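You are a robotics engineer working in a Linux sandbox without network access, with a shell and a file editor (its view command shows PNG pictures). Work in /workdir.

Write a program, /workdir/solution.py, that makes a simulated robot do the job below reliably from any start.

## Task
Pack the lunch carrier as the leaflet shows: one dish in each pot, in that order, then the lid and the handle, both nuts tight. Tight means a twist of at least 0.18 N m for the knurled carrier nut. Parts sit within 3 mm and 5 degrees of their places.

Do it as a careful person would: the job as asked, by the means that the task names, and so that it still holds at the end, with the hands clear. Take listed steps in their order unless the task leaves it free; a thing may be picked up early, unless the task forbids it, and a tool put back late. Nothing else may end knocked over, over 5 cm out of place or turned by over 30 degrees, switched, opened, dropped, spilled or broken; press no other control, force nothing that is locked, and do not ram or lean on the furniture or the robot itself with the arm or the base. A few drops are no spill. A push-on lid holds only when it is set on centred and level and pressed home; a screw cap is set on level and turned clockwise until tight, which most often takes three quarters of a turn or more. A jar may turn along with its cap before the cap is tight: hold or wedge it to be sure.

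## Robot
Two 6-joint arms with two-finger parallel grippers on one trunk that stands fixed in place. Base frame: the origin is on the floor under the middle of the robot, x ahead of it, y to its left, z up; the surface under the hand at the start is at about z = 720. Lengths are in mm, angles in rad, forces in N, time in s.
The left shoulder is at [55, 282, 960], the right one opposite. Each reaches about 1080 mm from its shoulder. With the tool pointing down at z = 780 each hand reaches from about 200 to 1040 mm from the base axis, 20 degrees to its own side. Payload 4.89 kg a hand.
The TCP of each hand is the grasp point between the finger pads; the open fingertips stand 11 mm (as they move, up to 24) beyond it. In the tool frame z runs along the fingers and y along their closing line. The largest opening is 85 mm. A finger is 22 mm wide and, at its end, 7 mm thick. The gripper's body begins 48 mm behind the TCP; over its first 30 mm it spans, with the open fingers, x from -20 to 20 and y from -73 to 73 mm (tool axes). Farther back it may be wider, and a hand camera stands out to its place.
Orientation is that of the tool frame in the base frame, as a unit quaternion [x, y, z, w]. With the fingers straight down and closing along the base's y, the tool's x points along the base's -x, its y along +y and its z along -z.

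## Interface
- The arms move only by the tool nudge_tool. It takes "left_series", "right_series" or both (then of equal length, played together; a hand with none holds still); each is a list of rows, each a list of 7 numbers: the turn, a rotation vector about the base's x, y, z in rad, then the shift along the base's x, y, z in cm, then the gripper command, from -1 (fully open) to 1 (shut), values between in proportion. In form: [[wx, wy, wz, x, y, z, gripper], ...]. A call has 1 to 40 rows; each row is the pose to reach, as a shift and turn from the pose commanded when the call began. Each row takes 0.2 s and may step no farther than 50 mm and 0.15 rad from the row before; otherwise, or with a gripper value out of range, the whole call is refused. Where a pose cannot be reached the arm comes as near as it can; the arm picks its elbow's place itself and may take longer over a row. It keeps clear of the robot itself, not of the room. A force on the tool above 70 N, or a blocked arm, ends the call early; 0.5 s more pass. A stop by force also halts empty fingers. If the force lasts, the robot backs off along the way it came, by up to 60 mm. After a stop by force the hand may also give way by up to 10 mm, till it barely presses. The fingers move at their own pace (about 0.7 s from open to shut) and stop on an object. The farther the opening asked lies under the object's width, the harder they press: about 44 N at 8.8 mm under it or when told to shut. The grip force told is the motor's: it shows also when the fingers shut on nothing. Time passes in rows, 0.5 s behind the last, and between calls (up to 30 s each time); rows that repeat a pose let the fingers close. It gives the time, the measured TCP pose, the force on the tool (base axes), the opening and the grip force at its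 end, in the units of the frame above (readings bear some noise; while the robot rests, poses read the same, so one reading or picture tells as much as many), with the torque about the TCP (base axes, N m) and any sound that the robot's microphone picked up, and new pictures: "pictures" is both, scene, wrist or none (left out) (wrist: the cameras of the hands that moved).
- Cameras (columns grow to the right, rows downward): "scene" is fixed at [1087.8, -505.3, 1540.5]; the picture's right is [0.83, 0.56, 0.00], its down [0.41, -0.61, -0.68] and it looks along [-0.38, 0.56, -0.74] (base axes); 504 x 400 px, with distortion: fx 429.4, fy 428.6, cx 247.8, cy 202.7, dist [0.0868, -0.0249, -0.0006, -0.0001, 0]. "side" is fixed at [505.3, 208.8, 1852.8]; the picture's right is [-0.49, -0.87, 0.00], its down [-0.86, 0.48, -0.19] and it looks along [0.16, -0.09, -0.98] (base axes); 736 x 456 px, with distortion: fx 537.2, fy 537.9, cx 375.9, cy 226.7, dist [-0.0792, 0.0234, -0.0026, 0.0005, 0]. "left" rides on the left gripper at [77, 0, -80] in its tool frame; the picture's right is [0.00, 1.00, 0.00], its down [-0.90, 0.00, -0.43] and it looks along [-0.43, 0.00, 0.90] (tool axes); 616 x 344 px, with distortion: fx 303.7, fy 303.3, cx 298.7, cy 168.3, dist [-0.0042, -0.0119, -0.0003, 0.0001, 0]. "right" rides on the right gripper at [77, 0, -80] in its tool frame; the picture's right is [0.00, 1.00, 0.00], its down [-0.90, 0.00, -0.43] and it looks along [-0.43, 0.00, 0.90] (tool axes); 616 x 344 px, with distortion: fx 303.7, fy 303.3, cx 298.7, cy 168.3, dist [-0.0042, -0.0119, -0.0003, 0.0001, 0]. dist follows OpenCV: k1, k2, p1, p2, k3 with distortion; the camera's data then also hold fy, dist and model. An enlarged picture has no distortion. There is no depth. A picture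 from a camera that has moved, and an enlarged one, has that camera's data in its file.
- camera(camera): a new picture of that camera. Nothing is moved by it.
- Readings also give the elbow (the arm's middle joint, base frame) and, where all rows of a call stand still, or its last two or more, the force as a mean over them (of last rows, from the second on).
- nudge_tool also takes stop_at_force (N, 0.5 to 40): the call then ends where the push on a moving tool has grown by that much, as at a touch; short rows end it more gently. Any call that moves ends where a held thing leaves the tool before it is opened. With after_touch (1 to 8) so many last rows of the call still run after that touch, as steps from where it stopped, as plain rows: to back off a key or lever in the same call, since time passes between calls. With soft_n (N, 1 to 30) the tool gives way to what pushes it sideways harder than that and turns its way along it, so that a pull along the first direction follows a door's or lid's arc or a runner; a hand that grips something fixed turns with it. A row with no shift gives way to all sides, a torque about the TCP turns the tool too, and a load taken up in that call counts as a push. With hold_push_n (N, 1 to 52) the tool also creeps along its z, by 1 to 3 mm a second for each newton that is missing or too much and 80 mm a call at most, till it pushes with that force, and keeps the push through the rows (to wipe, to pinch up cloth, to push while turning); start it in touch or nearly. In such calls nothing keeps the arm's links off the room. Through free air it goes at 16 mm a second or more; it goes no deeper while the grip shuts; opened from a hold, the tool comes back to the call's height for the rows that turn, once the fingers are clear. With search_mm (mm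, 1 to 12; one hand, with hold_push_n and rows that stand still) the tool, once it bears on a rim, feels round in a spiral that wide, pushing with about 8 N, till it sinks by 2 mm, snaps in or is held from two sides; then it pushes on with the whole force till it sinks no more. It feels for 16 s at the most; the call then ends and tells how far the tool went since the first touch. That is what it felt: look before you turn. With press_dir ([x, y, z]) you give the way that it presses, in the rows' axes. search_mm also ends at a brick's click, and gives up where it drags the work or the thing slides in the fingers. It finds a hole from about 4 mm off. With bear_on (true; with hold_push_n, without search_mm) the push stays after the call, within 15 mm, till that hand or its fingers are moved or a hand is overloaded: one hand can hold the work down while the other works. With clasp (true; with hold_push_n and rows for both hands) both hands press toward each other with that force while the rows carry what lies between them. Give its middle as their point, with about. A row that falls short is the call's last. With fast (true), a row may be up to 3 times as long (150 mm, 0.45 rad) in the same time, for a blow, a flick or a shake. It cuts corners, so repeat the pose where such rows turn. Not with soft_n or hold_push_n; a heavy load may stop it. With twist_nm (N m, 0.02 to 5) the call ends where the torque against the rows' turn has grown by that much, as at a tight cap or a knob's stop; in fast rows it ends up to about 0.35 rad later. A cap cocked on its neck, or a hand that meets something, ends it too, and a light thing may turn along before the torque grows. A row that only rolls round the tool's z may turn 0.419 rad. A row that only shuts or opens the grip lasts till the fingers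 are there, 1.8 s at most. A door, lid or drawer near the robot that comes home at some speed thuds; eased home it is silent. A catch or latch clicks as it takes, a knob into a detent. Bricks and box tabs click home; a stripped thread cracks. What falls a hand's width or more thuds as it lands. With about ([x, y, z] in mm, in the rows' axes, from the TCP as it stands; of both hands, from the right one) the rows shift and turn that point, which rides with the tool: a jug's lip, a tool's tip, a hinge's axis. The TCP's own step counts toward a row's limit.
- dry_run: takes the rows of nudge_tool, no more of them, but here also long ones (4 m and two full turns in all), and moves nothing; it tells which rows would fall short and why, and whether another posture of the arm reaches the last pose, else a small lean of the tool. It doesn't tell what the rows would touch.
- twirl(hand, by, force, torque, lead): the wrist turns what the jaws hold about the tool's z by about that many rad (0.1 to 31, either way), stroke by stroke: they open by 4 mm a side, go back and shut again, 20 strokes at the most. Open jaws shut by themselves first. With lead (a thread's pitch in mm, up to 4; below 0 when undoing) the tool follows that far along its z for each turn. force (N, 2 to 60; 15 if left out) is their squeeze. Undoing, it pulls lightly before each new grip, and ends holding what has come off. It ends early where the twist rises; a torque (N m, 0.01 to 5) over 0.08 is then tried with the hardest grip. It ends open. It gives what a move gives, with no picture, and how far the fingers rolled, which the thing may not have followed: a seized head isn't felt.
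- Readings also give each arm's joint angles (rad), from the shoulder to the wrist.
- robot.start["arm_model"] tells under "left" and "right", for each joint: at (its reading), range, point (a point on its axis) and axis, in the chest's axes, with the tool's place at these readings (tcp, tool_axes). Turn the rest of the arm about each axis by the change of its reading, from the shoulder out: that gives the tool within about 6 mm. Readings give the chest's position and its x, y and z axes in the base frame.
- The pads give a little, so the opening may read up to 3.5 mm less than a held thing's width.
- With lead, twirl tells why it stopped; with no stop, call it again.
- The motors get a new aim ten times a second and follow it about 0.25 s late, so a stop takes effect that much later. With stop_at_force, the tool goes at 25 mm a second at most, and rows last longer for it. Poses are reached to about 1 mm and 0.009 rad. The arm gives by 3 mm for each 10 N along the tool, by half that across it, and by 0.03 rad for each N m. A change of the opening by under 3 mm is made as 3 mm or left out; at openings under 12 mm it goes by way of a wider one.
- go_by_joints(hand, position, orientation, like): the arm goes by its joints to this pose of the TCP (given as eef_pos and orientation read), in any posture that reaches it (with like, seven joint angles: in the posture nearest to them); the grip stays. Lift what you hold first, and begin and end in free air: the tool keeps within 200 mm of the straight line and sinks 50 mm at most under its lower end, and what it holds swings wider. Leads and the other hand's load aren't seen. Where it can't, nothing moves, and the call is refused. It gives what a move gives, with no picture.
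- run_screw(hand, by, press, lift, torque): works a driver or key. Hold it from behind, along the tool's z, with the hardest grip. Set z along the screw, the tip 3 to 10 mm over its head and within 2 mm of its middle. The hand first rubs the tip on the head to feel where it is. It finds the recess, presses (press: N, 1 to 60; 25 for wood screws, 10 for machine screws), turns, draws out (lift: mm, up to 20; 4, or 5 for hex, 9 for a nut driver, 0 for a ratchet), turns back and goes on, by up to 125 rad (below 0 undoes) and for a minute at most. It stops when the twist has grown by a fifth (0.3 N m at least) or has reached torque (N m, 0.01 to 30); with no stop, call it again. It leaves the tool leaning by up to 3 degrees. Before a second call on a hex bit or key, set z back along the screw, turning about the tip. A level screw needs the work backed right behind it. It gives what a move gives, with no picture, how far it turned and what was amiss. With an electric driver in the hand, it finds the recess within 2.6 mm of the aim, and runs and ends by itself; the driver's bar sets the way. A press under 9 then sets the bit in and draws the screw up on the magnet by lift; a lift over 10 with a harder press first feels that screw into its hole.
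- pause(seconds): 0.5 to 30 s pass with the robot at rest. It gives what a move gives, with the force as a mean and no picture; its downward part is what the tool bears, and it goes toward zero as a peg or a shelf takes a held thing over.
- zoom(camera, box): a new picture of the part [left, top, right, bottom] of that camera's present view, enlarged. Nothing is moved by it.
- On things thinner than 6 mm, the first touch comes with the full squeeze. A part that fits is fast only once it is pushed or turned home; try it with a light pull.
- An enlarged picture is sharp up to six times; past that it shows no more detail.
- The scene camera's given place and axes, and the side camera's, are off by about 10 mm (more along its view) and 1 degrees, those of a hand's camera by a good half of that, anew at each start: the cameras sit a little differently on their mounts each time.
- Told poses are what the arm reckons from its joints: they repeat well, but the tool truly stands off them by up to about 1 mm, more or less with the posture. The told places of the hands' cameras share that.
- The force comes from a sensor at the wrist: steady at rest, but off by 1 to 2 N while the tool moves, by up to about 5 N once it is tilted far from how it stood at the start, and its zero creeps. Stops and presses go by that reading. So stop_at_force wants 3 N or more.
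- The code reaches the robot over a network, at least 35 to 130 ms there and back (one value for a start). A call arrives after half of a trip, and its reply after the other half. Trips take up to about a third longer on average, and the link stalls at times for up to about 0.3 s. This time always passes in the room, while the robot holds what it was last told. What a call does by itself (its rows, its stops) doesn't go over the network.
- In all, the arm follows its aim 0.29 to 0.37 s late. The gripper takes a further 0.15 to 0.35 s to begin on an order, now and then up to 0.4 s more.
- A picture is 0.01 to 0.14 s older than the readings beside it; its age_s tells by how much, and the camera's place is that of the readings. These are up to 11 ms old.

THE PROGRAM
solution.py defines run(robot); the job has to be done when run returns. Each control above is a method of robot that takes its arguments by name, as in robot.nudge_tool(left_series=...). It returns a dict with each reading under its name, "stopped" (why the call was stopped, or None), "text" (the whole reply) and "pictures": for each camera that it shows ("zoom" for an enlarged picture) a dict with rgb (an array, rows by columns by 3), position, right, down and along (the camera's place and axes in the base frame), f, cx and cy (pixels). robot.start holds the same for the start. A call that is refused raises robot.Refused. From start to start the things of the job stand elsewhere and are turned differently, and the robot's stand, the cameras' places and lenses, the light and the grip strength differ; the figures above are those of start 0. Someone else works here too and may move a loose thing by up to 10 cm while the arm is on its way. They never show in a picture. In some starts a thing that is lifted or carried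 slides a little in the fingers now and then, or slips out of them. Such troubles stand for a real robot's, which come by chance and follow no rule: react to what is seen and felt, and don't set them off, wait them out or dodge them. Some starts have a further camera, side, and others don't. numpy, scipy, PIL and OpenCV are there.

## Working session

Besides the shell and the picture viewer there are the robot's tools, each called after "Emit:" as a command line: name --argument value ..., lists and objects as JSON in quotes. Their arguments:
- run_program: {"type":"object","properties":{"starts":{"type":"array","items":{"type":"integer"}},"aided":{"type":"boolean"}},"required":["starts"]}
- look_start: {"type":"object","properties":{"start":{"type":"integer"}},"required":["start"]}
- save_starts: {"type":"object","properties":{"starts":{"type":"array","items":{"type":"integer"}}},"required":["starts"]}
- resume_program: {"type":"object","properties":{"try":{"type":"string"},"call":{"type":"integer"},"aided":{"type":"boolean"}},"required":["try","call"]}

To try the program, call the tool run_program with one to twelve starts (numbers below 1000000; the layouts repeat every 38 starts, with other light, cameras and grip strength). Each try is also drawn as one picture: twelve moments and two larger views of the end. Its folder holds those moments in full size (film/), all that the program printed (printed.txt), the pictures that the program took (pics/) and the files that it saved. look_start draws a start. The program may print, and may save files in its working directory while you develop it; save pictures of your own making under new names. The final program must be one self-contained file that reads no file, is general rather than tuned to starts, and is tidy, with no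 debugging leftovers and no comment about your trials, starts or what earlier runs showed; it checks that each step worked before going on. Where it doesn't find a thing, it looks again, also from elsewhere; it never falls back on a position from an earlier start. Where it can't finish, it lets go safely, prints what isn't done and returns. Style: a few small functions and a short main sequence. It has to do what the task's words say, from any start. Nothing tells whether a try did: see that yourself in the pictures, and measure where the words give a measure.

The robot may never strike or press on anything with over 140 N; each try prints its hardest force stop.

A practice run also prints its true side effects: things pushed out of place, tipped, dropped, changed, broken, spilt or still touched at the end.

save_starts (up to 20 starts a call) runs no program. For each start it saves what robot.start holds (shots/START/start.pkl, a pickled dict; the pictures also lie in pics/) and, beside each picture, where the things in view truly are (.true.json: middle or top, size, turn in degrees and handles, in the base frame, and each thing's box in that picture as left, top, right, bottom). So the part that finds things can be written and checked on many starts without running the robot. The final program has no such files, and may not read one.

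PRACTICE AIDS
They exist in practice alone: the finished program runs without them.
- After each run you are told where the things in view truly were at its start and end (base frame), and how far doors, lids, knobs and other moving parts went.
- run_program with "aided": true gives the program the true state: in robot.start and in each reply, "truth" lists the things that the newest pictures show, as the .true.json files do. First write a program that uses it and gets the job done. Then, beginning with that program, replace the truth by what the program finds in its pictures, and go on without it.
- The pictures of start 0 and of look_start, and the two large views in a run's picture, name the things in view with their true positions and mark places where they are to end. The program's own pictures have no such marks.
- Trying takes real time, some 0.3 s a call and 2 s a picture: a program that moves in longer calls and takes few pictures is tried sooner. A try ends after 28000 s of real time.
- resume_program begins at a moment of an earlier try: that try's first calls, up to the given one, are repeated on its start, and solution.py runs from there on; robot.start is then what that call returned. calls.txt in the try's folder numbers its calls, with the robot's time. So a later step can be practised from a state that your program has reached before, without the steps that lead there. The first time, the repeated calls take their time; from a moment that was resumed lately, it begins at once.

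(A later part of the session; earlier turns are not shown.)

View /workdir/runs/045_start238/film.png

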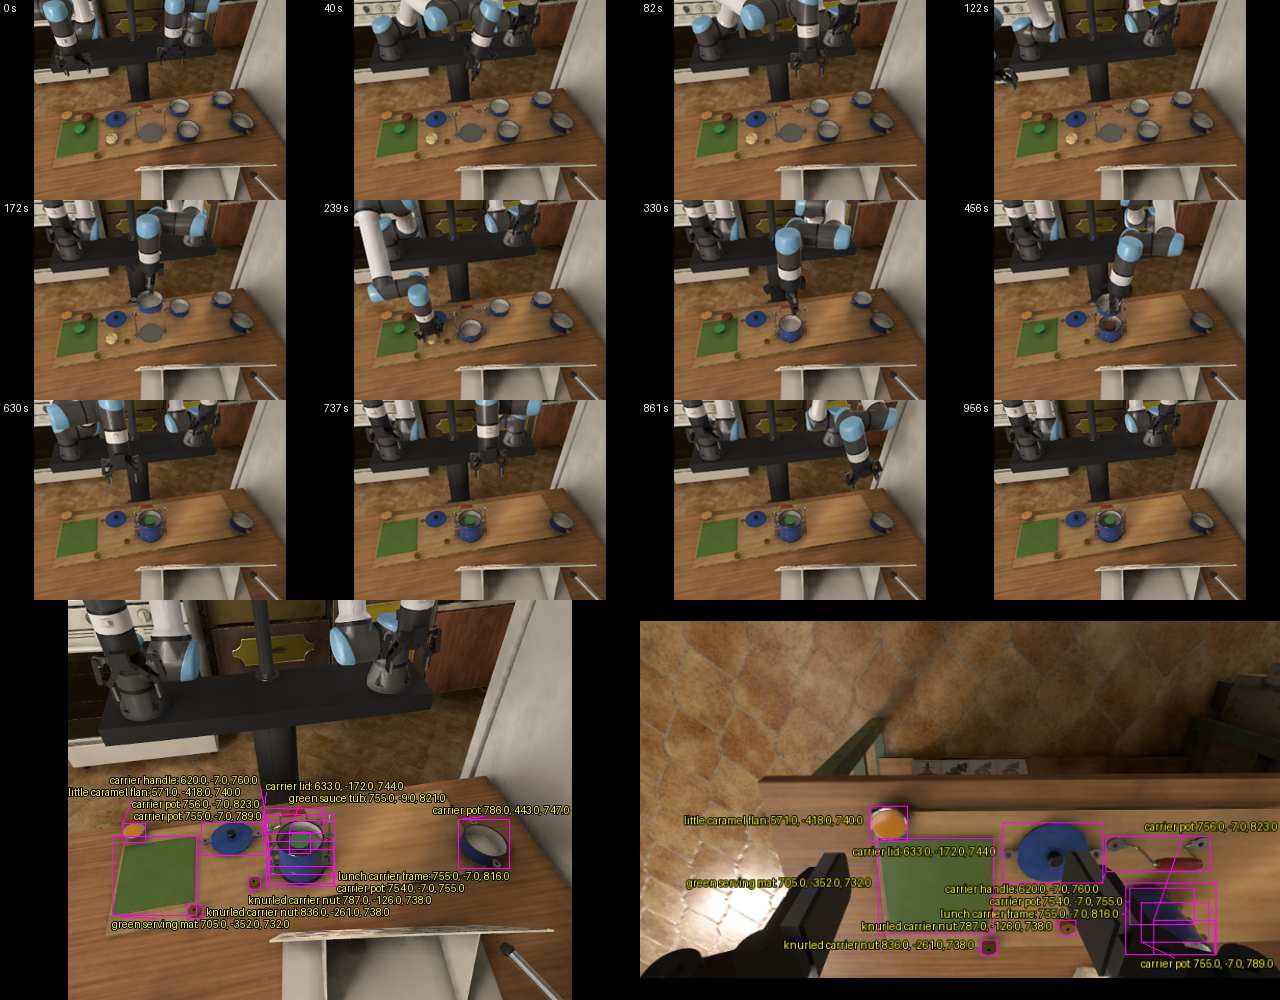

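```bash
cd /workdir && echo 242; awk -F'[][ ]+' '$2>=140 && $2<=430' runs/045_start242/log.txt | grep -vE "see (pot|frame)|carrier" | sed -e 's/  */ /g' | cut -c1-210; echo 257; awk -F'[][ ]+' '$2>=140 && $2<=410' runs/045_start257/log.txt | grep -vE "see (pot|frame)|carrier" | sed -e 's/  */ /g' | cut -c1-210; ls runs/045_start242; sed -n 335,368p runs/045_start242/calls.txt
```

```text
242
[ 143 226 p55] PACK corn cake
[ 143 226 p55] PLAN corn cake 1 ('right', array([ 0., 0., -0.]), array([ 0. , 0. , -0.51])) 1.7s
[ 152 241 p59] see corn cake right match 0.89 [ 830. -175.5 729.5] yaw -1.6 tilt 0.0 0.1s
[ 156 247 p60] see corn cake right match 0.89 [ 830.1 -175.5 729.2] yaw -1.5 tilt 0.0 0.1s
[ 168 265 p60] pinch corn cake opening 49.8 width 49.6 forces [2.84] short -0.2 calls 10
[ 172 272 p60] stop right stopped in row 3 (right hand): the held thing left the tool; [842.2, -2.8, 941.0] [0.2, 0.1, 0.2] 48.4 ['heard: thud']
[ 176 277 p60] >>> Trying again: the corn cake slipped out of the fingers.
[ 191 293 p64] see corn cake right match 0.54 [834.2 -24.9 739.9] yaw 142.8 tilt 18.5 0.5s
[ 195 297 p66] see corn cake right match 0.94 [832.9 -25.6 741.4] yaw 144.9 tilt 0.0 0.4s
[ 195 297 p66] PLAN corn cake 1 ('left', array([-0.05, -0.09, -0.51]), array([-0.09, -0.05, -1.04])) 2.0s
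[ 204 313 p70] see corn cake left match 0.99 [834.1 -24.7 740.3] yaw -24.7 tilt 0.0 0.0s
[ 208 318 p71] see corn cake left match 0.90 [833.8 -25. 741.2] yaw -30.6 tilt 0.0 0.0s
[ 220 336 p71] pinch corn cake opening 49.0 width 49.6 forces [5.48] short -0.8 calls 10
[ 226 344 p71] >>> Trying again: the corn cake slipped out of the fingers.
[ 242 366 p75] see corn cake right match 0.99 [844.2 -11.8 741.4] yaw -30.0 tilt 0.0 0.1s
[ 242 366 p75] PLAN corn cake 1 None 1.2s
[ 242 366 p75] PLAN corn cake 6 None 1.2s
[ 242 366 p75] >>> Trying again: no way to grasp the corn cake.
[ 252 387 p79] see corn cake right match 0.99 [844.5 -11.8 741.3] yaw -93.8 tilt 0.0 0.0s
[ 252 387 p79] PLAN corn cake 1 None 1.3s
[ 252 387 p79] PLAN corn cake 6 None 1.3s
[ 252 387 p79] >>> Trying again: no way to grasp the corn cake.
[ 262 408 p83] see corn cake right match 0.98 [844.4 -11.7 741.6] yaw -89.3 tilt 0.0 0.0s
[ 262 408 p83] PLAN corn cake 1 None 1.2s
[ 262 408 p83] PLAN corn cake 6 None 1.3s
[ 262 408 p83] >>> Trying again: no way to grasp the corn cake.
[ 272 429 p87] see corn cake right match 0.98 [844.2 -12. 742.8] yaw -96.5 tilt 0.0 0.0s
[ 272 429 p87] PLAN corn cake 1 None 1.3s
[ 272 429 p87] PLAN corn cake 6 None 1.3s
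[ 272 429 p87] >>> Trying again: no way to grasp the corn cake.
[ 282 451 p91] see corn cake right match 0.99 [844.5 -11.9 741.4] yaw -96.0 tilt 0.0 0.0s
[ 282 451 p91] PACK pot
[ 282 451 p91] PLAN pot 1 ('left', array([0. , 0. , 1.42]), array([ 0. , -0. , 1.48])) 0.4s
[ 303 485 p97] load ['pot 0.86', 'frame 0.92'] w 4.8 41.0 d [-1.33 -0.34 0.02] [0.01 0.11 0.58] frame d [-0.21 0.27] | [852.2 9.2 915.3] yaw 85.4 tilt 0.3 | [852. 8.5 730.1] yaw -95.0 tilt 0.0
[ 308 499 p97] stop left stopped in row 7 (left hand): the force on the tool changed [799.7, 12.8, 814.0] [0.5, 0.7, 1.2] 4.8 []
[ 308 499 p97] release pot [ 0.1 0.54 39.79] gf 41.3
[ 320 515 p101] PACK pork patty
[ 320 515 p101] PLAN pork patty 1 ('right', array([ 0. , -0.1, -0. ]), array([ 0.06, -0.08, 0.7 ])) 1.6s
[ 329 531 p105] see pork patty right match 1.00 [ 783.8 -310.1 734.4] yaw -5.1 tilt 0.0 0.0s
[ 333 536 p106] see pork patty right match 1.00 [ 783.9 -310.1 734.1] yaw 0.3 tilt 0.0 0.1s
[ 351 570 p106] stop right stopped in row 14 (right hand): the force on the tool change [782.2, -310.0, 761.5] [0.3, 1.3, 0.7] 51.2 []
[ 352 571 p106] stop right stopped in row 4 (right hand): the held thing left the tool; [782.2, -310.2, 774.1] [0.3, 1.2, -0.1] 50.8 []
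[ 367 592 p106] pinch pork patty opening 49.9 width 50.0 forces [1.28 0.1 0.04] short -0.2 calls 32
[ 367 592 p106] >>> Trying again: the fingers got no hold on the pork patty.
[ 380 615 p110] see pork patty right match 0.71 [ 785. -309.3 734. ] yaw 131.6 tilt 0.0 0.6s
[ 380 615 p110] PLAN pork patty 1 ('right', array([-0.03, -0.1 , -0.26]), array([ 0.08, -0.06, 0.96])) 1.3s
[ 388 626 p114] see pork patty right match 0.72 [ 785.1 -309.6 733.9] yaw -9.8 tilt 0.0 0.6s
[ 392 631 p115] see pork patty right match 0.75 [ 786.6 -311.1 730. ] yaw -7.0 tilt 0.0 0.1s
[ 425 686 p115] pinch pork patty opening 49.9 width 50.0 forces [0.04 0.56 0. ] short -0.1 calls 31
[ 425 686 p115] >>> Trying again: the fingers got no hold on the pork patty.
257
[ 147 219 p57] see corn cake right match 0.99 [ 818.4 -278.9 731.8] yaw 7.5 tilt 7.7 0.0s
[ 151 225 p58] see corn cake right match 0.98 [ 818.1 -278.8 731.9] yaw 4.1 tilt 8.1 0.1s
[ 158 238 p58] stop right stopped in row 5 (right hand): the held thing left the tool; [821.6, -278.8, 755.9] [-0.1, 0.6, -0.5] 50.4 []
[ 168 252 p58] stop right stopped in row 5 (right hand): the held thing left the tool; [821.5, -279.3, 756.0] [0.3, 0.5, -0.6] 48.9 []
[ 184 274 p58] pinch corn cake opening 48.2 width 46.3 forces [0.1 0.7 1.86] short -0.4 calls 31
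[ 189 281 p59] load ['corn cake 0.80', 'frame 0.94'] w 46.3 1.6 d [ 0. -0. -0.] [ 0. -0. -0.] frame d [-0.32 -0.27] | [754.5 -6.2 915.4] yaw -29.8 tilt 0.1 | [754.2 -6.3 730. ] yaw -89.8 tilt 0.0
[ 193 289 p59] release corn cake [-0.04 0.33 11.95] gf 1.2
[ 205 303 p63] see corn cake right match 0.78 [755.4 -6.9 739. ] yaw -32.7 tilt 17.3 0.7s
[ 205 303 p63] PLAN corn cake 1 ('left', array([-0. , -0. , 0.79]), array([-0. , -0. , -0.52])) 2.1s
[ 214 318 p67] see corn cake left match 0.77 [754.7 -7.6 739.6] yaw 40.5 tilt 17.7 0.7s
[ 214 318 p67] >>> Trying again: the corn cake has shifted.
[ 223 330 p71] see corn cake right match 0.78 [755.3 -6.8 739.1] yaw -100.8 tilt 17.5 0.6s
[ 223 330 p71] PLAN corn cake 1 ('right', array([-0. , -0. , 0.79]), array([-0. , -0. , 0.79])) 2.2s
[ 231 340 p75] see corn cake right match 0.77 [755.5 -6.9 738.8] yaw 39.6 tilt 17.6 0.7s
[ 231 340 p75] >>> Trying again: the corn cake has shifted.
[ 239 348 p79] see corn cake right match 0.78 [755.3 -6.9 738.9] yaw 174.6 tilt 17.7 0.6s
[ 239 348 p79] PACK pot
[ 239 348 p79] PLAN pot 1 ('left', array([-0. , 0. , -1.57]), array([-0. , -0. , -1.57])) 1.0s
[ 260 382 p85] load ['pot 0.92', 'frame 0.91'] w 4.7 44.1 d [-0.14 0.39 0.15] [ 0.06 0.22 -0.32] frame d [ 0.96 -0.14] | [755.4 -7.9 916.1] yaw -89.8 tilt 0.4 | [755.5 -7.3 730.2] yaw -89.7 tilt 0.0
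[ 265 395 p85] stop left stopped in row 8 (left hand): the force on the tool changed [807.7, -6.5, 813.8] [0.4, 0.2, -0.1] 4.7 []
[ 265 395 p85] release pot [-0.11 -0.05 39.11] gf 44.4
[ 277 411 p89] PACK pork patty
[ 277 411 p89] PLAN pork patty 1 ('right', array([-0., -0., -0.]), array([-0. , -0. , -0.52])) 1.9s
[ 286 427 p93] see pork patty right match 0.96 [ 551. -374. 727.6] yaw -7.5 tilt 0.0 0.0s
[ 290 432 p94] see pork patty right match 0.98 [ 552.9 -374.4 727.6] yaw -0.8 tilt 12.4 0.1s
[ 308 464 p94] stop right stopped in row 13 (right hand): the force on the tool change [547.4, -374.0, 753.6] [-0.1, -1.3, 1.3] 49.1 []
[ 318 478 p94] stop right stopped in row 8 (right hand): the force on the tool changed [545.3, -373.4, 761.6] [0.4, -1.1, 1.1] 49.9 []
[ 318 478 p94] pinch pork patty opening 49.9 width 49.9 forces [1.16 0.02] short -2.4 calls 26
[ 318 478 p94] >>> Trying again: the fingers got no hold on the pork patty.
[ 329 494 p98] see pork patty right match 0.95 [ 549. -373.3 727.4] yaw 2.5 tilt 0.0 0.0s
[ 329 494 p98] PLAN pork patty 1 ('right', array([-0. , -0. , -0.79]), array([ 0. , -0. , -0.52])) 1.8s
[ 337 507 p102] see pork patty right match 0.96 [ 548.8 -373.3 727.5] yaw -46.8 tilt 0.0 0.0s
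[ 341 512 p103] see pork patty right match 0.99 [ 551.6 -373.2 727.4] yaw -41.6 tilt 18.0 0.1s
[ 341 512 p103] >>> Trying again: the pork patty has shifted.
[ 352 528 p107] see pork patty right match 0.95 [ 548.7 -373.4 727.6] yaw -54.1 tilt 0.0 0.0s
[ 352 528 p107] PLAN pork patty 1 ('right', array([-0. , -0. , -0.52]), array([ 0. , -0. , 0.53])) 2.1s
[ 360 541 p111] see pork patty right match 0.99 [ 551.6 -373.9 726.9] yaw -33.7 tilt 17.2 0.0s
[ 360 541 p111] >>> Trying again: the pork patty has shifted.
[ 368 552 p115] see pork patty right match 0.95 [ 549. -373.3 727.4] yaw -30.2 tilt 0.0 0.0s
[ 368 552 p115] PLAN pork patty 1 ('right', array([-0., -0., 0.]), array([ 0. , -0. , 1.05])) 1.8s
[ 376 565 p119] see pork patty right match 0.95 [ 548.7 -373.2 727.7] yaw -6.6 tilt 0.0 0.0s
[ 380 570 p120] see pork patty right match 0.96 [ 548.6 -373.3 728. ] yaw 0.3 tilt 0.0 0.1s
[ 407 615 p120] stop right stopped in row 12 (right hand): the force on the tool change [549.0, -373.5, 757.4] [0.4, -0.1, -0.2] 50.4 []
[ 407 615 p120] pinch pork patty opening 49.9 width 50.4 forces [0.06 0.06] short -7.8 calls 25
[ 407 615 p120] >>> Trying again: the fingers got no hold on the pork patty.
calls.txt
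film
film.png
log.pkl
log.txt
pics
printed.txt
solution.py
335 540.6 s nudge_tool
336 542.1 s nudge_tool
337 544.0 s nudge_tool
338 546.1 s nudge_tool
339 547.9 s nudge_tool
340 551.4 s nudge_tool
341 552.9 s nudge_tool
342 553.9 s pause
343 555.0 s pause
344 556.0 s pause
345 557.1 s pause
346 558.8 s nudge_tool
347 560.3 s nudge_tool
348 562.2 s nudge_tool
349 564.3 s nudge_tool
350 566.0 s nudge_tool
351 569.6 s nudge_tool
352 570.7 s nudge_tool
353 571.8 s nudge_tool
354 572.9 s pause
355 573.9 s pause
356 575.0 s pause
357 576.0 s pause
358 577.5 s nudge_tool
359 578.8 s nudge_tool
360 580.9 s nudge_tool
361 582.6 s nudge_tool
362 586.1 s nudge_tool
363 587.6 s nudge_tool
364 588.7 s pause
365 589.7 s pause
366 590.8 s pause
367 591.9 s pause
368 593.4 s nudge_tool
```

```bash
cd /workdir && ls && wc -l src/*.py && cat src/a_shapes.py
```

```text
dev
o31.png
o33.png
o36.png
o38.png
o39.png
o40.png
o41.png
o43.png
pics
runs
shots
solution.py
src
src_before030
src_before041
start0
truth.py
  295 src/a_shapes.py
  269 src/b_sight.py
  172 src/c_hand.py
  439 src/d_job.py
  145 src/e_nuts.py
   24 src/f_main.py
 1344 total
"""Packs the lunch carrier: four pots with a dish in each, the lid, the handle and two nuts.

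The parts are found by colour and measured by fitting their shapes to the edges in the hand
cameras' pictures. Lengths are in mm and angles in rad; a pose is a 4 x 4 matrix.
"""
import math
from contextlib import suppress
from dataclasses import dataclass, replace
from functools import lru_cache
from itertools import combinations, islice

import cv2
import numpy as np
from numpy.linalg import inv, norm
from scipy.optimize import least_squares
from scipy.spatial.transform import Rotation

X, Y, Z = np.eye(3)


class Trouble(Exception):
    """A step did not work, and may be tried again."""


class GiveUp(Exception):
    """The job cannot be finished."""


# ---------------------------------------------------------------- geometry

def pose(place=(0, 0, 0), turn=(0, 0, 0)):
    T = np.eye(4)
    T[:3, :3] = Rotation.from_rotvec(turn).as_matrix()
    T[:3, 3] = place
    return T


def turned(angle, axis=Z):
    return pose(turn=angle * axis)


def apply(T, points):
    return np.asarray(points, float) @ np.swapaxes(T[..., :3, :3], -1, -2) + (
        T[:3, 3] if T.ndim == 2 else T[:, None, :3, 3])


def unit(v):
    return v / np.maximum(norm(v, axis=-1, keepdims=True), 1e-9)


def rotvec(T):
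    return Rotation.from_matrix(T[:3, :3]).as_rotvec()


def swing(a, b):
    """The shortest turn from direction a to direction b."""
    return unit(np.cross(a, b)) * math.acos(np.clip(a @ b, -1, 1))


def tilt(T):
    return math.acos(np.clip(T[2, 2], -1, 1))


def heading(T):
    return math.atan2(T[1, 0] - T[0, 1], T[0, 0] + T[1, 1])


def levelled(T, pivot):
    """T turned level about this point of its own."""
    return pose(apply(T, pivot), swing(T[:3, 2], Z)) @ pose(turn=rotvec(T)) @ pose(-pivot)


def raised(T, height):
    return pose(height * Z) @ T


def distance(a, b):
    return norm(a[:3, 3] - b[:3, 3])


def around(count):
    return (np.arange(count) - count // 2) * math.tau / count


def circle(radius, z, count=64):
    a = around(count)
    return np.column_stack([radius * np.cos(a), radius * np.sin(a), np.full(count, z)])


@dataclass(eq=False)
class Piece:
    """A convex body of revolution, perhaps with a bore."""
    profile: list       # (radius, height) pairs
    T: np.ndarray = None
    bore: float = -1
    rings: list = ()    # (radius, height) of the circles that show on its top or underside
    outline: float = 0  # how far its outline can be trusted to show: polished flanks mirror the table
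    weight: float = 1   # of its edges in a fit

    def __post_init__(self):
        self.T = pose() if self.T is None else self.T
        radii, heights = zip(*self.profile)
        self.tube = np.r_[inv(self.T).ravel(), self.bore, max(radii), min(heights), max(heights)]
        self.skin = apply(self.T, np.vstack([circle(r, z) for r, z in self.profile]))
        self.loops = [(apply(self.T, circle(r, z)), self.T[:3, 2] * (1 if z > min(heights) else -1))
                      for r, z in self.rings]


def rod(start, end, radius, **more):
    line = np.subtract(end, start)
    return Piece([(radius, 0), (radius, norm(line))], pose(start, swing(Z, unit(line))), **more)


def tubes(pieces, T):
    """The pieces at pose T as plain tubes, one a row: base-to-tube matrix, radii and heights."""
    rows = np.array([piece.tube for piece in pieces])
    rows[:, :16] = (rows[:, :16].reshape(-1, 4, 4) @ inv(T)).reshape(-1, 16)
    return rows


def blocked(solids, eye, points):
    """For each tube and point, whether the tube stands between the point and the eye."""
    frames, (bore, radius, low, high) = solids[:, :16].reshape(-1, 4, 4), solids[:, 16:].T[..., None]
    a = apply(frames, points)
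    d = apply(frames, [eye]) - a + 1e-9
    first, last = np.clip(np.sort([(low + 0.3 - a[..., 2]) / d[..., 2],
                                   (high - 0.3 - a[..., 2]) / d[..., 2]], axis=0), 0, 1)
    aa, ad, dd = (p[..., 0] * q[..., 0] + p[..., 1] * q[..., 1] for p, q in ((a, a), (a, d), (d, d)))
    r0, r1, least = (np.sqrt(abs(aa + 2 * t * ad + t * t * dd))
                     for t in (first, last, np.clip(-ad / dd, first, last)))
    return (last > first) & (least < radius - 0.3) & (np.maximum(r0, r1) > bore + 0.3)


def clearance(solids, points):
    """The least distance from any of the points to any of the tubes."""
    frames, (bore, radius, low, high) = solids[:, :16].reshape(-1, 4, 4), solids[:, 16:].T[..., None]
    a = apply(frames, points)
    r, z = np.hypot(a[..., 0], a[..., 1]), a[..., 2]
    return np.maximum(np.maximum(r - radius, bore - r), np.maximum(low - z, z - high)).min(initial=99)


# ---------------------------------------------------------------- the parts

BOARD = 730                     # about the height of what the parts stand on
DOWN = turned(math.pi, Y)       # fingers straight down, the camera on the robot's side
ROD_X, ROD_TOP = 68, 171.5      # the frame's rods; each part's x runs through its two ears
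POT_SEAT, POT_STEP, POT_FLOOR, LID_SEAT, HANDLE_SEAT = 6, 34, 6, 142, 150
NUT_START, NUT_SEAT, NUT_PITCH = 160, 153.5, 1.0


def fingertip(width):
    """How far the fingertips stand beyond the TCP at this opening."""
    return 24 - 57.15 * (0.9948 - math.sqrt(1 - (width / 114.3 - 0.102) ** 2))


@dataclass
class Grip:
    width: float        # of what is between the fingers
    squeeze: float      # the opening to ask for
    wide: float         # the opening to come with, where there is room
    loose: float        # the opening to let go with
    point: tuple        # where the pads meet the part
    bite: float         # how far the fingertips reach past that point
    ways: list          # turns of the whole grasp: (about the part's axis, of the hand, lean, its axis)
    wedged: bool = False    # the fingers are set to their gap first, and then slid down over it

    def pose(self, swivel, spin, lean, axis):
        """The tool's pose in the part's frame."""
        rise = 5 * abs(math.sin(lean))      # keeps the corner of a leaning finger off the table
        return (turned(swivel) @ pose(self.point + (rise if abs(lean) < 2 else -3 - rise) * Z) @ turned(spin)
                @ turned(lean, axis) @ DOWN @ pose((self.bite - fingertip(self.width)) * Z))


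@dataclass(eq=False)
class Kind:
    name: str
    pieces: list        # its origin is the middle of its foot
    colour: tuple       # log red/green, log blue/green and log brightness, against the wood
    patch: tuple        # radius and height of the patch that has this colour
    grip: Grip
    spins: int          # in how many ways, turned about its axis, it may be taken and put down
    entry: float = None     # the height at which a rod enters it
    shading: float = 1      # how much brightness counts in its edges, beside colour
    slack: float = 1.6      # by how many pixels its edges may stray from the model's

    def __post_init__(self):
        self.points = np.vstack([piece.skin[::4] for piece in self.pieces])
        self.middle = Z * self.points[:, 2].max() / 2
        self.radius = norm(self.points - self.middle, axis=1).max()
        self.eared = self.spins <= 2


def ears(radius, top, tab):
    return [piece for side in (1, -1) for piece in (
        Piece([(radius, top - 4), (radius, top)], pose(side * ROD_X * X), bore=4, rings=[(radius, top), (4, top)]),
        Piece([(6.5, top - 4), (6.5, top + 1)], pose(side * tab * X)))]


def leaning(most, swivels=(0,), spins=(0,), axis=Y):
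    sizes = 0, 0.1, 0.2, 0.3, 0.45, 0.6, 0.8, 1, 1.3, 1.6, 1.9, 2.7, 2.85
    leans = sorted({side * lean for lean in sizes for side in (1, -1) if lean <= most})
    return [(swivel, spin, lean, axis) for lean in leans for swivel in swivels for spin in spins]


def dish(name, pieces, colour, width, squeeze, height, wedged=False, **more):
    grip = Grip(width, squeeze, width + 16, width + 6, (0, 0, height), max(height - 6, 6), leaning(1.0), wedged)
    return Kind(name, pieces, colour, (width / 2 - 1, 20), grip, 24, shading=0.35, **more)


THREADS = [Piece([(3.05, 150), (3.05, ROD_TOP - 1), (2.2, ROD_TOP)], pose(s * ROD_X * X), outline=1) for s in (1, -1)]
FRAME = Kind('frame', [Piece([(58, 0), (58, 6)], rings=[(58, 6)])] + THREADS + [
    piece for s in (1, -1) for piece in (rod((s * ROD_X, 0, 6), (s * ROD_X, 0, 150), 2.85, outline=1),
                                         Piece([(11, 0), (11, 7)], pose(s * 60 * X)))],
             (-0.2, 0.32, 0.2), (58, 6), None, 1)
POT = Kind('pot', [Piece([(54.05, 35.5), (54.05, 37.4)], bore=50.9, rings=[(54.05, 37.4), (50.9, 37.4)]),
                   Piece([(53.5, 4), (53.5, 35.5)], bore=51, rings=[(54.05, 35.5), (50.9, 35.5)], weight=0.6),
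                   Piece([(49, 0), (49, 6)])] + ears(9.5, 30, 59),
           (-0.18, 0.26, 0.25), (50, 20),
           Grip(5, 0, 30, 16, (0, 52.3, 28), 8, leaning(0.3, (0, 0.2, -0.2), around(2))), 2, entry=26)
LID = Kind('lid', [Piece([(55, 4), (55, 7)], rings=[(55, 6.7)]), Piece([(49, 0), (49, 4)]),
                   Piece([(11, 18), (11, 26.5), (9.5, 28)], outline=0.5), Piece([(7.5, 7), (7.5, 18)])]
           + ears(9.5, 8, 57), (-0.48, 0.84, -0.25), (55, 8),
           Grip(22, 0, 45, 36, (0, 0, 22), 9, leaning(0.45, spins=[math.pi / 2])), 2, entry=4)
HANDLE = Kind('handle', [Piece([(7, -31), (8.75, -20), (8.75, 20), (7, 31)], pose(52.5 * Z, swing(Z, X)), outline=1)] + [
    piece for s in (1, -1) for piece in (rod((s * 35, 0, 15), (s * 35, 0, 52), 2.5),
                                         rod((s * 56, 0, 4), (s * 35, 0, 15), 2.5))] + ears(12, 4, 56),
              (0.5, 0.17, -0.43), (14, 55),
              Grip(17.5, 0, 36, 30, (0, 0, 52.5), 14, leaning(0.45, axis=X)), 2, entry=0)
NUT = Kind('nut', [Piece([(13.5, 7), (13.5, 16)], rings=[(13.5, 7), (13.5, 16)], outline=0.7),
                   Piece([(6, 0), (6, 7)], rings=[(6, 0)], outline=0.7),
                   Piece([(3, 0), (3, 16)], rings=[(3, 0), (3, 16)], weight=2)], (0.08, -0.46, -0.3), (13.5, 12),
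           Grip(27, 24, 42, 35, (0, 0, 11.5), 4, leaning(3)), 24, entry=0, shading=0.6)
DISHES = [
    dish('corn cake', [Piece([(26, 0), (28, 4.6), (27.8, 15), (25.4, 18.5), (19, 23)], outline=1)],
         (-0.14, 0.05, 0.42), 56, 49.8, 11, slack=2.6),
    dish('pork patty', [Piece([(25.2, 0), (27, 4.8), (27, 13.4), (26, 16.2), (23, 20)], outline=1)],
         (0.17, 0.13, -0.35), 54, 51.5, 11, wedged=True, slack=2.6),
    dish('sauce tub', [Piece([(24.5, 17.7), (24.5, 22)], outline=1), Piece([(18.6, 0), (23.4, 17.7)], outline=1)],
         (-0.75, -0.13, -0.08), 49, 47, 18),
    dish('flan', [Piece([(27, 19), (27, 20)], rings=[(27, 20), (23.9, 20)]), Piece([(21, 0), (25.5, 19)])],
         (0.15, -0.5, 0.03), 54, 48, 18)]


class Part:
    """One thing: its pose is kept relative to what carries it, a hand or the frame, if any."""

    def __init__(self, kind):
        self.kind, self.on, self.local = kind, None, None
        self.home = self.seat = None        # where it was picked up, and its place in the frame
        self.slips = 0

    @property
    def known(self):
        return self.local is not None and getattr(self.on, 'known', True)

    @property
    def T(self):
        return self.local if self.on is None else self.on.T @ self.local

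    @T.setter
    def T(self, T):
        self.local = T if self.on is None else inv(self.on.T) @ T

    def rest_on(self, carrier):
        T, self.on = self.T, carrier
        self.T = T

    @property
    def middle(self):
        return apply(self.T, self.kind.middle)

    @property
    def points(self):
        return apply(self.T, self.kind.points)


def solids_of(parts):
    return np.vstack([np.empty((0, 20))] + [tubes(part.kind.pieces, part.T) for part in parts])


@lru_cache(maxsize=None)
def gripper(width):
    """The gripper's pieces and points on their surfaces, in the tool frame."""
    tip, bars = fingertip(width), []
    for side in (1, -1):
        for half, out, back, radius in ((11, 4, 4, 4), (11, 5, 12, 5), (11, 6, 21, 6), (11, 7, 31, 7),
                                        (20, 14, 47, 13)):
            bars.append((np.array([-half, side * (width / 2 + out), tip - back]), 2 * half * X, radius))
        bars.append((np.array([-20, side * (width / 3 + 27), -58]), 40 * X, 18))
    bars += [(np.array([-57, 0, -98]), 157 * X, 25), (-132 * Z, 60 * Z, 38), (-260 * Z, 130 * Z, 46)]
    pieces = [rod(start, start + line, radius) for start, line, radius in bars]
    points = [apply(piece.T, circle(radius, z, max(8, radius)))
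              for piece, (_, line, radius) in zip(pieces, bars)
              for z in np.linspace(0, norm(line), int(norm(line) / max(7, radius / 2)) + 1)]
    return pieces, np.vstack(points)
```

```bash
cd /workdir && cat src/b_sight.py
```

```text
# ---------------------------------------------------------------- seeing

WORK_AREA, CELL = ((460, 1080), (-560, 700)), 3     # where parts are looked for, and how finely
GOOD_MATCH, FAIR_MATCH = 0.6, 0.5


def camera_pose(picture):
    axes = Rotation.from_matrix(np.column_stack([picture[k] for k in ('right', 'down', 'along')]))
    return pose(picture['position'], axes.as_rotvec())


class View:
    """One undistorted picture of a hand camera, as log colour ratios and log brightness."""

    def __init__(self, picture, hand):
        red, green, blue = cv2.split(cv2.GaussianBlur(np.log(picture['rgb'].astype(np.float32) + 12), (0, 0), 1))
        self.colour = cv2.merge([red - green, blue - green, (red + green + blue) / 3])
        self.f, self.centre = picture['f'], np.array([picture['cx'], picture['cy']])
        self.hand, self.told = hand, camera_pose(picture)
        self.hidden_by = self.fingers = tubes(gripper(round(hand.width))[0][:12], hand.T)

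    def behind(self, parts):
        """This view, minding what these parts hide."""
        self.hidden_by = np.vstack([self.fingers, solids_of(parts)])
        return self

    @property
    def eye(self):
        return self.told @ self.hand.mount

    def pixels(self, seen):
        return seen[..., :2] / np.maximum(seen[..., 2:], 1) * self.f + self.centre

    def project(self, points):
        return self.pixels(apply(inv(self.eye), points))

    def contains(self, pixels):
        return np.all((pixels > 3) & (pixels < np.array(self.colour.shape[1::-1]) - 4), axis=-1)

    def sample(self, pixels):
        return cv2.remap(self.colour, pixels.astype(np.float32), None, cv2.INTER_LINEAR,
                         borderMode=cv2.BORDER_REPLICATE)


def contours(kind, M, view):
    """Points on the part's outlines and rings, each with its normal in the picture, weight and piece."""
    eye, found = inv(M)[:3, 3], [np.zeros((0, 7))]
    for index, piece in enumerate(kind.pieces):
        loops = [(ring, 1) for ring, facing in piece.loops if unit(eye - ring[0]) @ facing > 0.15]
        if piece.outline:
            hull = cv2.convexHull(view.pixels(apply(M, piece.skin)).astype(np.float32), returnPoints=False)
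            loops.append((piece.skin[hull.ravel()], piece.outline))
        for loop, weight in loops:
            loop = np.vstack([loop, loop[:1]])
            steps = np.diff(view.pixels(apply(M, loop)), axis=0)
            arc = np.r_[0, np.cumsum(norm(steps, axis=1) + 1e-6)]
            count = int(np.clip(arc[-1] / 8, 18, 64))
            at = (np.arange(count) + 0.5) * arc[-1] / count
            found.append(np.column_stack([np.interp(at, arc, column) for column in loop.T] + [
                unit(steps[np.searchsorted(arc, at) - 1]) @ [[0, -1], [1, 0]],
                np.full(count, weight * piece.weight), np.full(count, index)]))
    return np.vstack(found)


def trace(kind, T, view):
    """The part's edges that this view should show: points, pixels, normals and weights."""
    rows = contours(kind, inv(view.eye) @ T, view)
    points = apply(T, rows[:, :3])
    pixels = view.project(points)
    hidden = blocked(np.vstack([tubes(kind.pieces, T), view.hidden_by]), view.eye[:3, 3], points)
    hidden[rows[:, 6].astype(int), np.arange(len(rows))] = False
    keep = ~hidden.any(axis=0) & view.contains(pixels)
    return rows[keep, :3], pixels[keep], rows[keep, 3:5], rows[keep, 5]


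def contrast(kind, step):
    return norm(step * np.float32([1.5, 1.5, kind.shading]), axis=-1)


def nearest_edges(kind, view, pixels, normals, reach):
    """For each point, the offset along its normal of a strong edge near it, and that edge's strength."""
    s = np.arange(-reach - 1, reach + 1.01, 0.5)
    line = pixels[:, None] + s[:, None] * normals[:, None]
    profile = sum(view.sample(line + k * normals[:, None, ::-1] * [1, -1]) for k in (-2, 0, 2)) / 3
    slope, s = contrast(kind, profile[:, 2:] - profile[:, :-2]), s[2:-2]
    before, here, after = slope[:, :-2], slope[:, 1:-1], slope[:, 2:]
    peaks = np.where((here >= before) & (here > after), here, 0)
    best = np.arange(len(pixels)), np.argmax(np.sqrt(peaks) * np.exp(-(s / reach) ** 2), axis=1)
    bend = np.minimum((before - 2 * here + after)[best], -1e-9)
    return s[best[1]] + np.clip(0.25 * (before - after)[best] / bend, -0.5, 0.5), peaks[best]


def fit(kind, views, T, reaches=(9, 6, 5, 4, 3, 2), free=(1,) * 6, with_mount=False):
    """Moves T, and perhaps the camera's mount, till the part's edges lie on those in the views.

    free tells which turns and shifts of T, in the part's axes, are allowed.
    """
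    for reach in reaches:
        stiffness = np.diag(np.where(np.r_[free, [with_mount] * 6], np.tile([40] * 3 + [0.03] * 3, 2), 1e12))
        pull = np.zeros(12)
        for view in views:
            points, pixels, normals, weights = trace(kind, T, view)
            if len(points) < 6:
                continue
            offsets, strengths = nearest_edges(kind, view, pixels, normals, reach)
            M = inv(view.eye) @ T
            seen = apply(M, points)
            g = np.column_stack([normals, -np.sum(normals * seen[:, :2], 1) / seen[:, 2]]) * view.f / seen[:, 2:]
            h = g @ M[:3, :3]
            J = np.hstack([np.cross(points, h), h, -np.cross(seen, g), -g])
            weights = weights * np.minimum(strengths / 0.08, 1) / (1 + (offsets / (0.35 * reach)) ** 2)
            stiffness += J.T @ (J * weights[:, None])
            pull += J.T @ (weights * offsets)
        step = np.linalg.solve(stiffness, pull)
        T = T @ pose(step[3:6], step[:3])
        if with_mount:
            views[0].hand.mount = views[0].hand.mount @ pose(step[9:], step[6:9])
    return T


def match(kind, views, T, slack=None):
    """The share of the part's edges that lie on an edge of the picture, in the worst view."""
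    shares = []
    for view in views:
        _, pixels, normals, weights = trace(kind, T, view)
        if len(pixels) < 8:
            return 0
        offsets, strengths = nearest_edges(kind, view, pixels, normals, 4)
        hits = np.minimum(strengths / 0.04, 1) / (1 + (offsets / (slack or kind.slack)) ** 4)
        shares.append(np.average(hits, weights=weights))
    return min(shares)


def polish(kind, views, first, free=(1,) * 6):
    """Shakes a fit loose from neighbouring edges: of many fits from nearby, the sharpest is kept."""
    T, best = first, match(kind, views, first, 1)
    for size in (1, 2.5) * 30:
        turn, shift = (size * np.random.normal(size=6) * free).reshape(2, 3)
        start = T @ turned(heading(inv(T) @ first)) @ pose(shift, turn / kind.radius)
        shaken = fit(kind, views, start, (5 + 2 * size, 5, 3, 2, 2), free)
        score = match(kind, views, shaken, 1)
        if score > best:
            best, T = score, shaken
    return T


def best_shift(kind, T, view, reach):
    """The shift in pixels that lays the part's edges best on those of the picture."""
    _, pixels, normals, _ = trace(kind, T, view)
    if len(pixels) < 6:
        return np.zeros(2)
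    some, s = slice(None, None, 1 + len(pixels) // 110), np.arange(-reach, reach + 1, 2.0)
    shifts = np.stack(np.meshgrid(s, s), axis=-1).reshape(-1, 1, 2)
    outer, inner = (view.sample(shifts + (pixels + k * normals)[some]) for k in (1.5, -1.5))
    return shifts[np.argmax(np.minimum(contrast(kind, outer - inner), 0.25).mean(axis=1)), 0]


def align(kind, views, T, reach=48, with_mount=False):
    """A coarse fit from farther off, by shifting only."""
    middle, mount = apply(T, kind.middle), views[0].hand.mount
    aims = [view.project(middle) + best_shift(kind, T, view, reach) for view in views]

    def misses(p):
        change = pose(p[3:6], p[6:] / 100) if with_mount else np.eye(4)
        return np.concatenate([view.pixels(apply(inv(view.eye @ change), middle + p[:3])) - aim
                               for view, aim in zip(views, aims)] + [p * np.repeat([0.2, 0.2, 2], 3)])

    p = least_squares(misses, np.zeros(9)).x
    if with_mount:
        views[0].hand.mount = mount @ pose(p[3:6], p[6:] / 100)
    return pose(p[:3]) @ T


def best_spin(kind, views, T):
    """T turned about its own axis till the ears or rods lie on edges."""
    def evidence(spun):
        total = 0
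        for view in views:
            _, pixels, normals, _ = trace(kind, spun, view)
            line = pixels[:, None] + np.array([-2.5, 2.5])[:, None] * normals[:, None]
            ends = view.sample(line) if len(line) else np.zeros((1, 2, 3))
            total += np.minimum(contrast(kind, ends[:, 1] - ends[:, 0]), 0.25).mean()
        return total
    return max((T @ turned(a / 2) for a in around(72)), key=evidence)


def postures(kind):
    """The ways in which the part may lie, the likeliest first."""
    if kind in (FRAME, HANDLE):
        return [turned(a / 2) for a in around(48 if kind is HANDLE else 12)]
    tilts = {NUT: [0.3, 0.72, 1.1, 1.57, math.pi], DISHES[2]: [0.4, 0.9, 1.3]}.get(kind, [0.2, 0.45])
    return [np.eye(4)] + [turned(a) @ turned(lean, X) for lean in tilts for a in around(8)]


def nearest_spin(kind, T, wanted):
    """The pose that looks like T and is turned most like the wanted one."""
    angle = heading(inv(T) @ wanted)
    return T @ turned(round(angle / math.pi) * math.pi if kind.eared else angle)


def settle(kind, views, T):
    """The final fit. What may as well stand level is taken to stand level."""
    T = fit(kind, views, T, (6, 4, 3, 2))
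    level = fit(kind, views, levelled(T, kind.middle), (6, 4, 3, 2), (0, 0, 1, 1, 1, 1))
    return level if match(kind, views, level) > match(kind, views, T) - 0.04 else T


def recognise(kind, views, guess, enough):
    """The best pose of such a part near the guess, and how well it matches."""
    best = fit(kind, views, guess)
    score = match(kind, views, best)
    for posture in [pose(turn=rotvec(guess))] + postures(kind):
        if score > enough:
            break
        T = fit(kind, views, align(kind, views, pose(apply(guess, kind.middle)) @ posture @ pose(-kind.middle)))
        if kind.eared and kind is not HANDLE:
            T = fit(kind, views, best_spin(kind, views, T))
        share = match(kind, views, T)
        if share > score + 0.01:
            best, score = T, share
    best = settle(kind, views, best)
    return best, match(kind, views, best)


def table_map(view, height, area):
    """The picture laid flat on the plane at this height, and where it shows that plane."""
    grid = np.stack(np.meshgrid(*(np.arange(*span, CELL) for span in area), [height], indexing='ij'), axis=-1)[:, :, 0]
    pixels = view.project(grid)
    hidden = blocked(view.fingers, view.eye[:3, 3], grid[::4, ::4].reshape(-1, 3)).any(axis=0)
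    hidden = cv2.resize(hidden.reshape(grid[::4, ::4].shape[:2]).astype(np.float32), grid.shape[1::-1])
    return grid, view.sample(pixels), view.contains(pixels) & (hidden == 0)


def wood_colour(views):
    maps = [table_map(view, BOARD, ((600, 950), (-300, 450))) for view in views]
    colours = np.vstack([colour[shown] for _, colour, shown in maps])
    return np.median(colours[(colours[:, 0] > 0.05) & (colours[:, 1] < -0.1)], axis=0)


def likeness(kind, colours, view):
    spread = np.array([0.07, 0.1, 0.25]) + 0.2 * np.abs(kind.colour)
    return np.exp(-np.sum(((colours - view.hand.wood - kind.colour) / spread) ** 2, axis=-1) / 2)


def plausible(kind, views, T):
    """Whether such a part can be at T: not in the table and, if it is a small one, of the right colour."""
    if apply(T, kind.points)[:, 2].min() < BOARD - 16:
        return False
    radius, height = kind.patch
    patch = apply(T, np.vstack([circle(share * radius, height, 16) for share in (0.4, 0.7)]))
    return kind.eared or any(likeness(kind, np.median(view.sample(view.project(patch)[None])[0], axis=0), view) > 0.15
                             for view in views)


def sightings(kind, views, foot):
    """Places where such a part's foot may be, by the colour and size of its patch, the best first."""
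    radius, height = kind.patch
    r = norm(np.indices((61, 61)) - 30, axis=0) * CELL / radius
    disc, ring = (np.float32(mask / mask.sum()) for mask in (r < 0.85, (r > 1.2) & (r < 1.5)))
    best = 0
    for view in views:
        grid, colours, shown = table_map(view, foot + height, WORK_AREA)
        best = np.maximum(best, cv2.filter2D(np.float32(likeness(kind, colours, view) * shown), -1, disc - ring))
    while best.max() > 0.04:
        near = norm(grid - grid[np.unravel_index(np.argmax(best), best.shape)], axis=-1) < kind.radius
        yield np.average(grid[near], axis=0, weights=np.maximum(best[near] - best.max() / 2, 0)) - height * Z
        best[near] = 0
```

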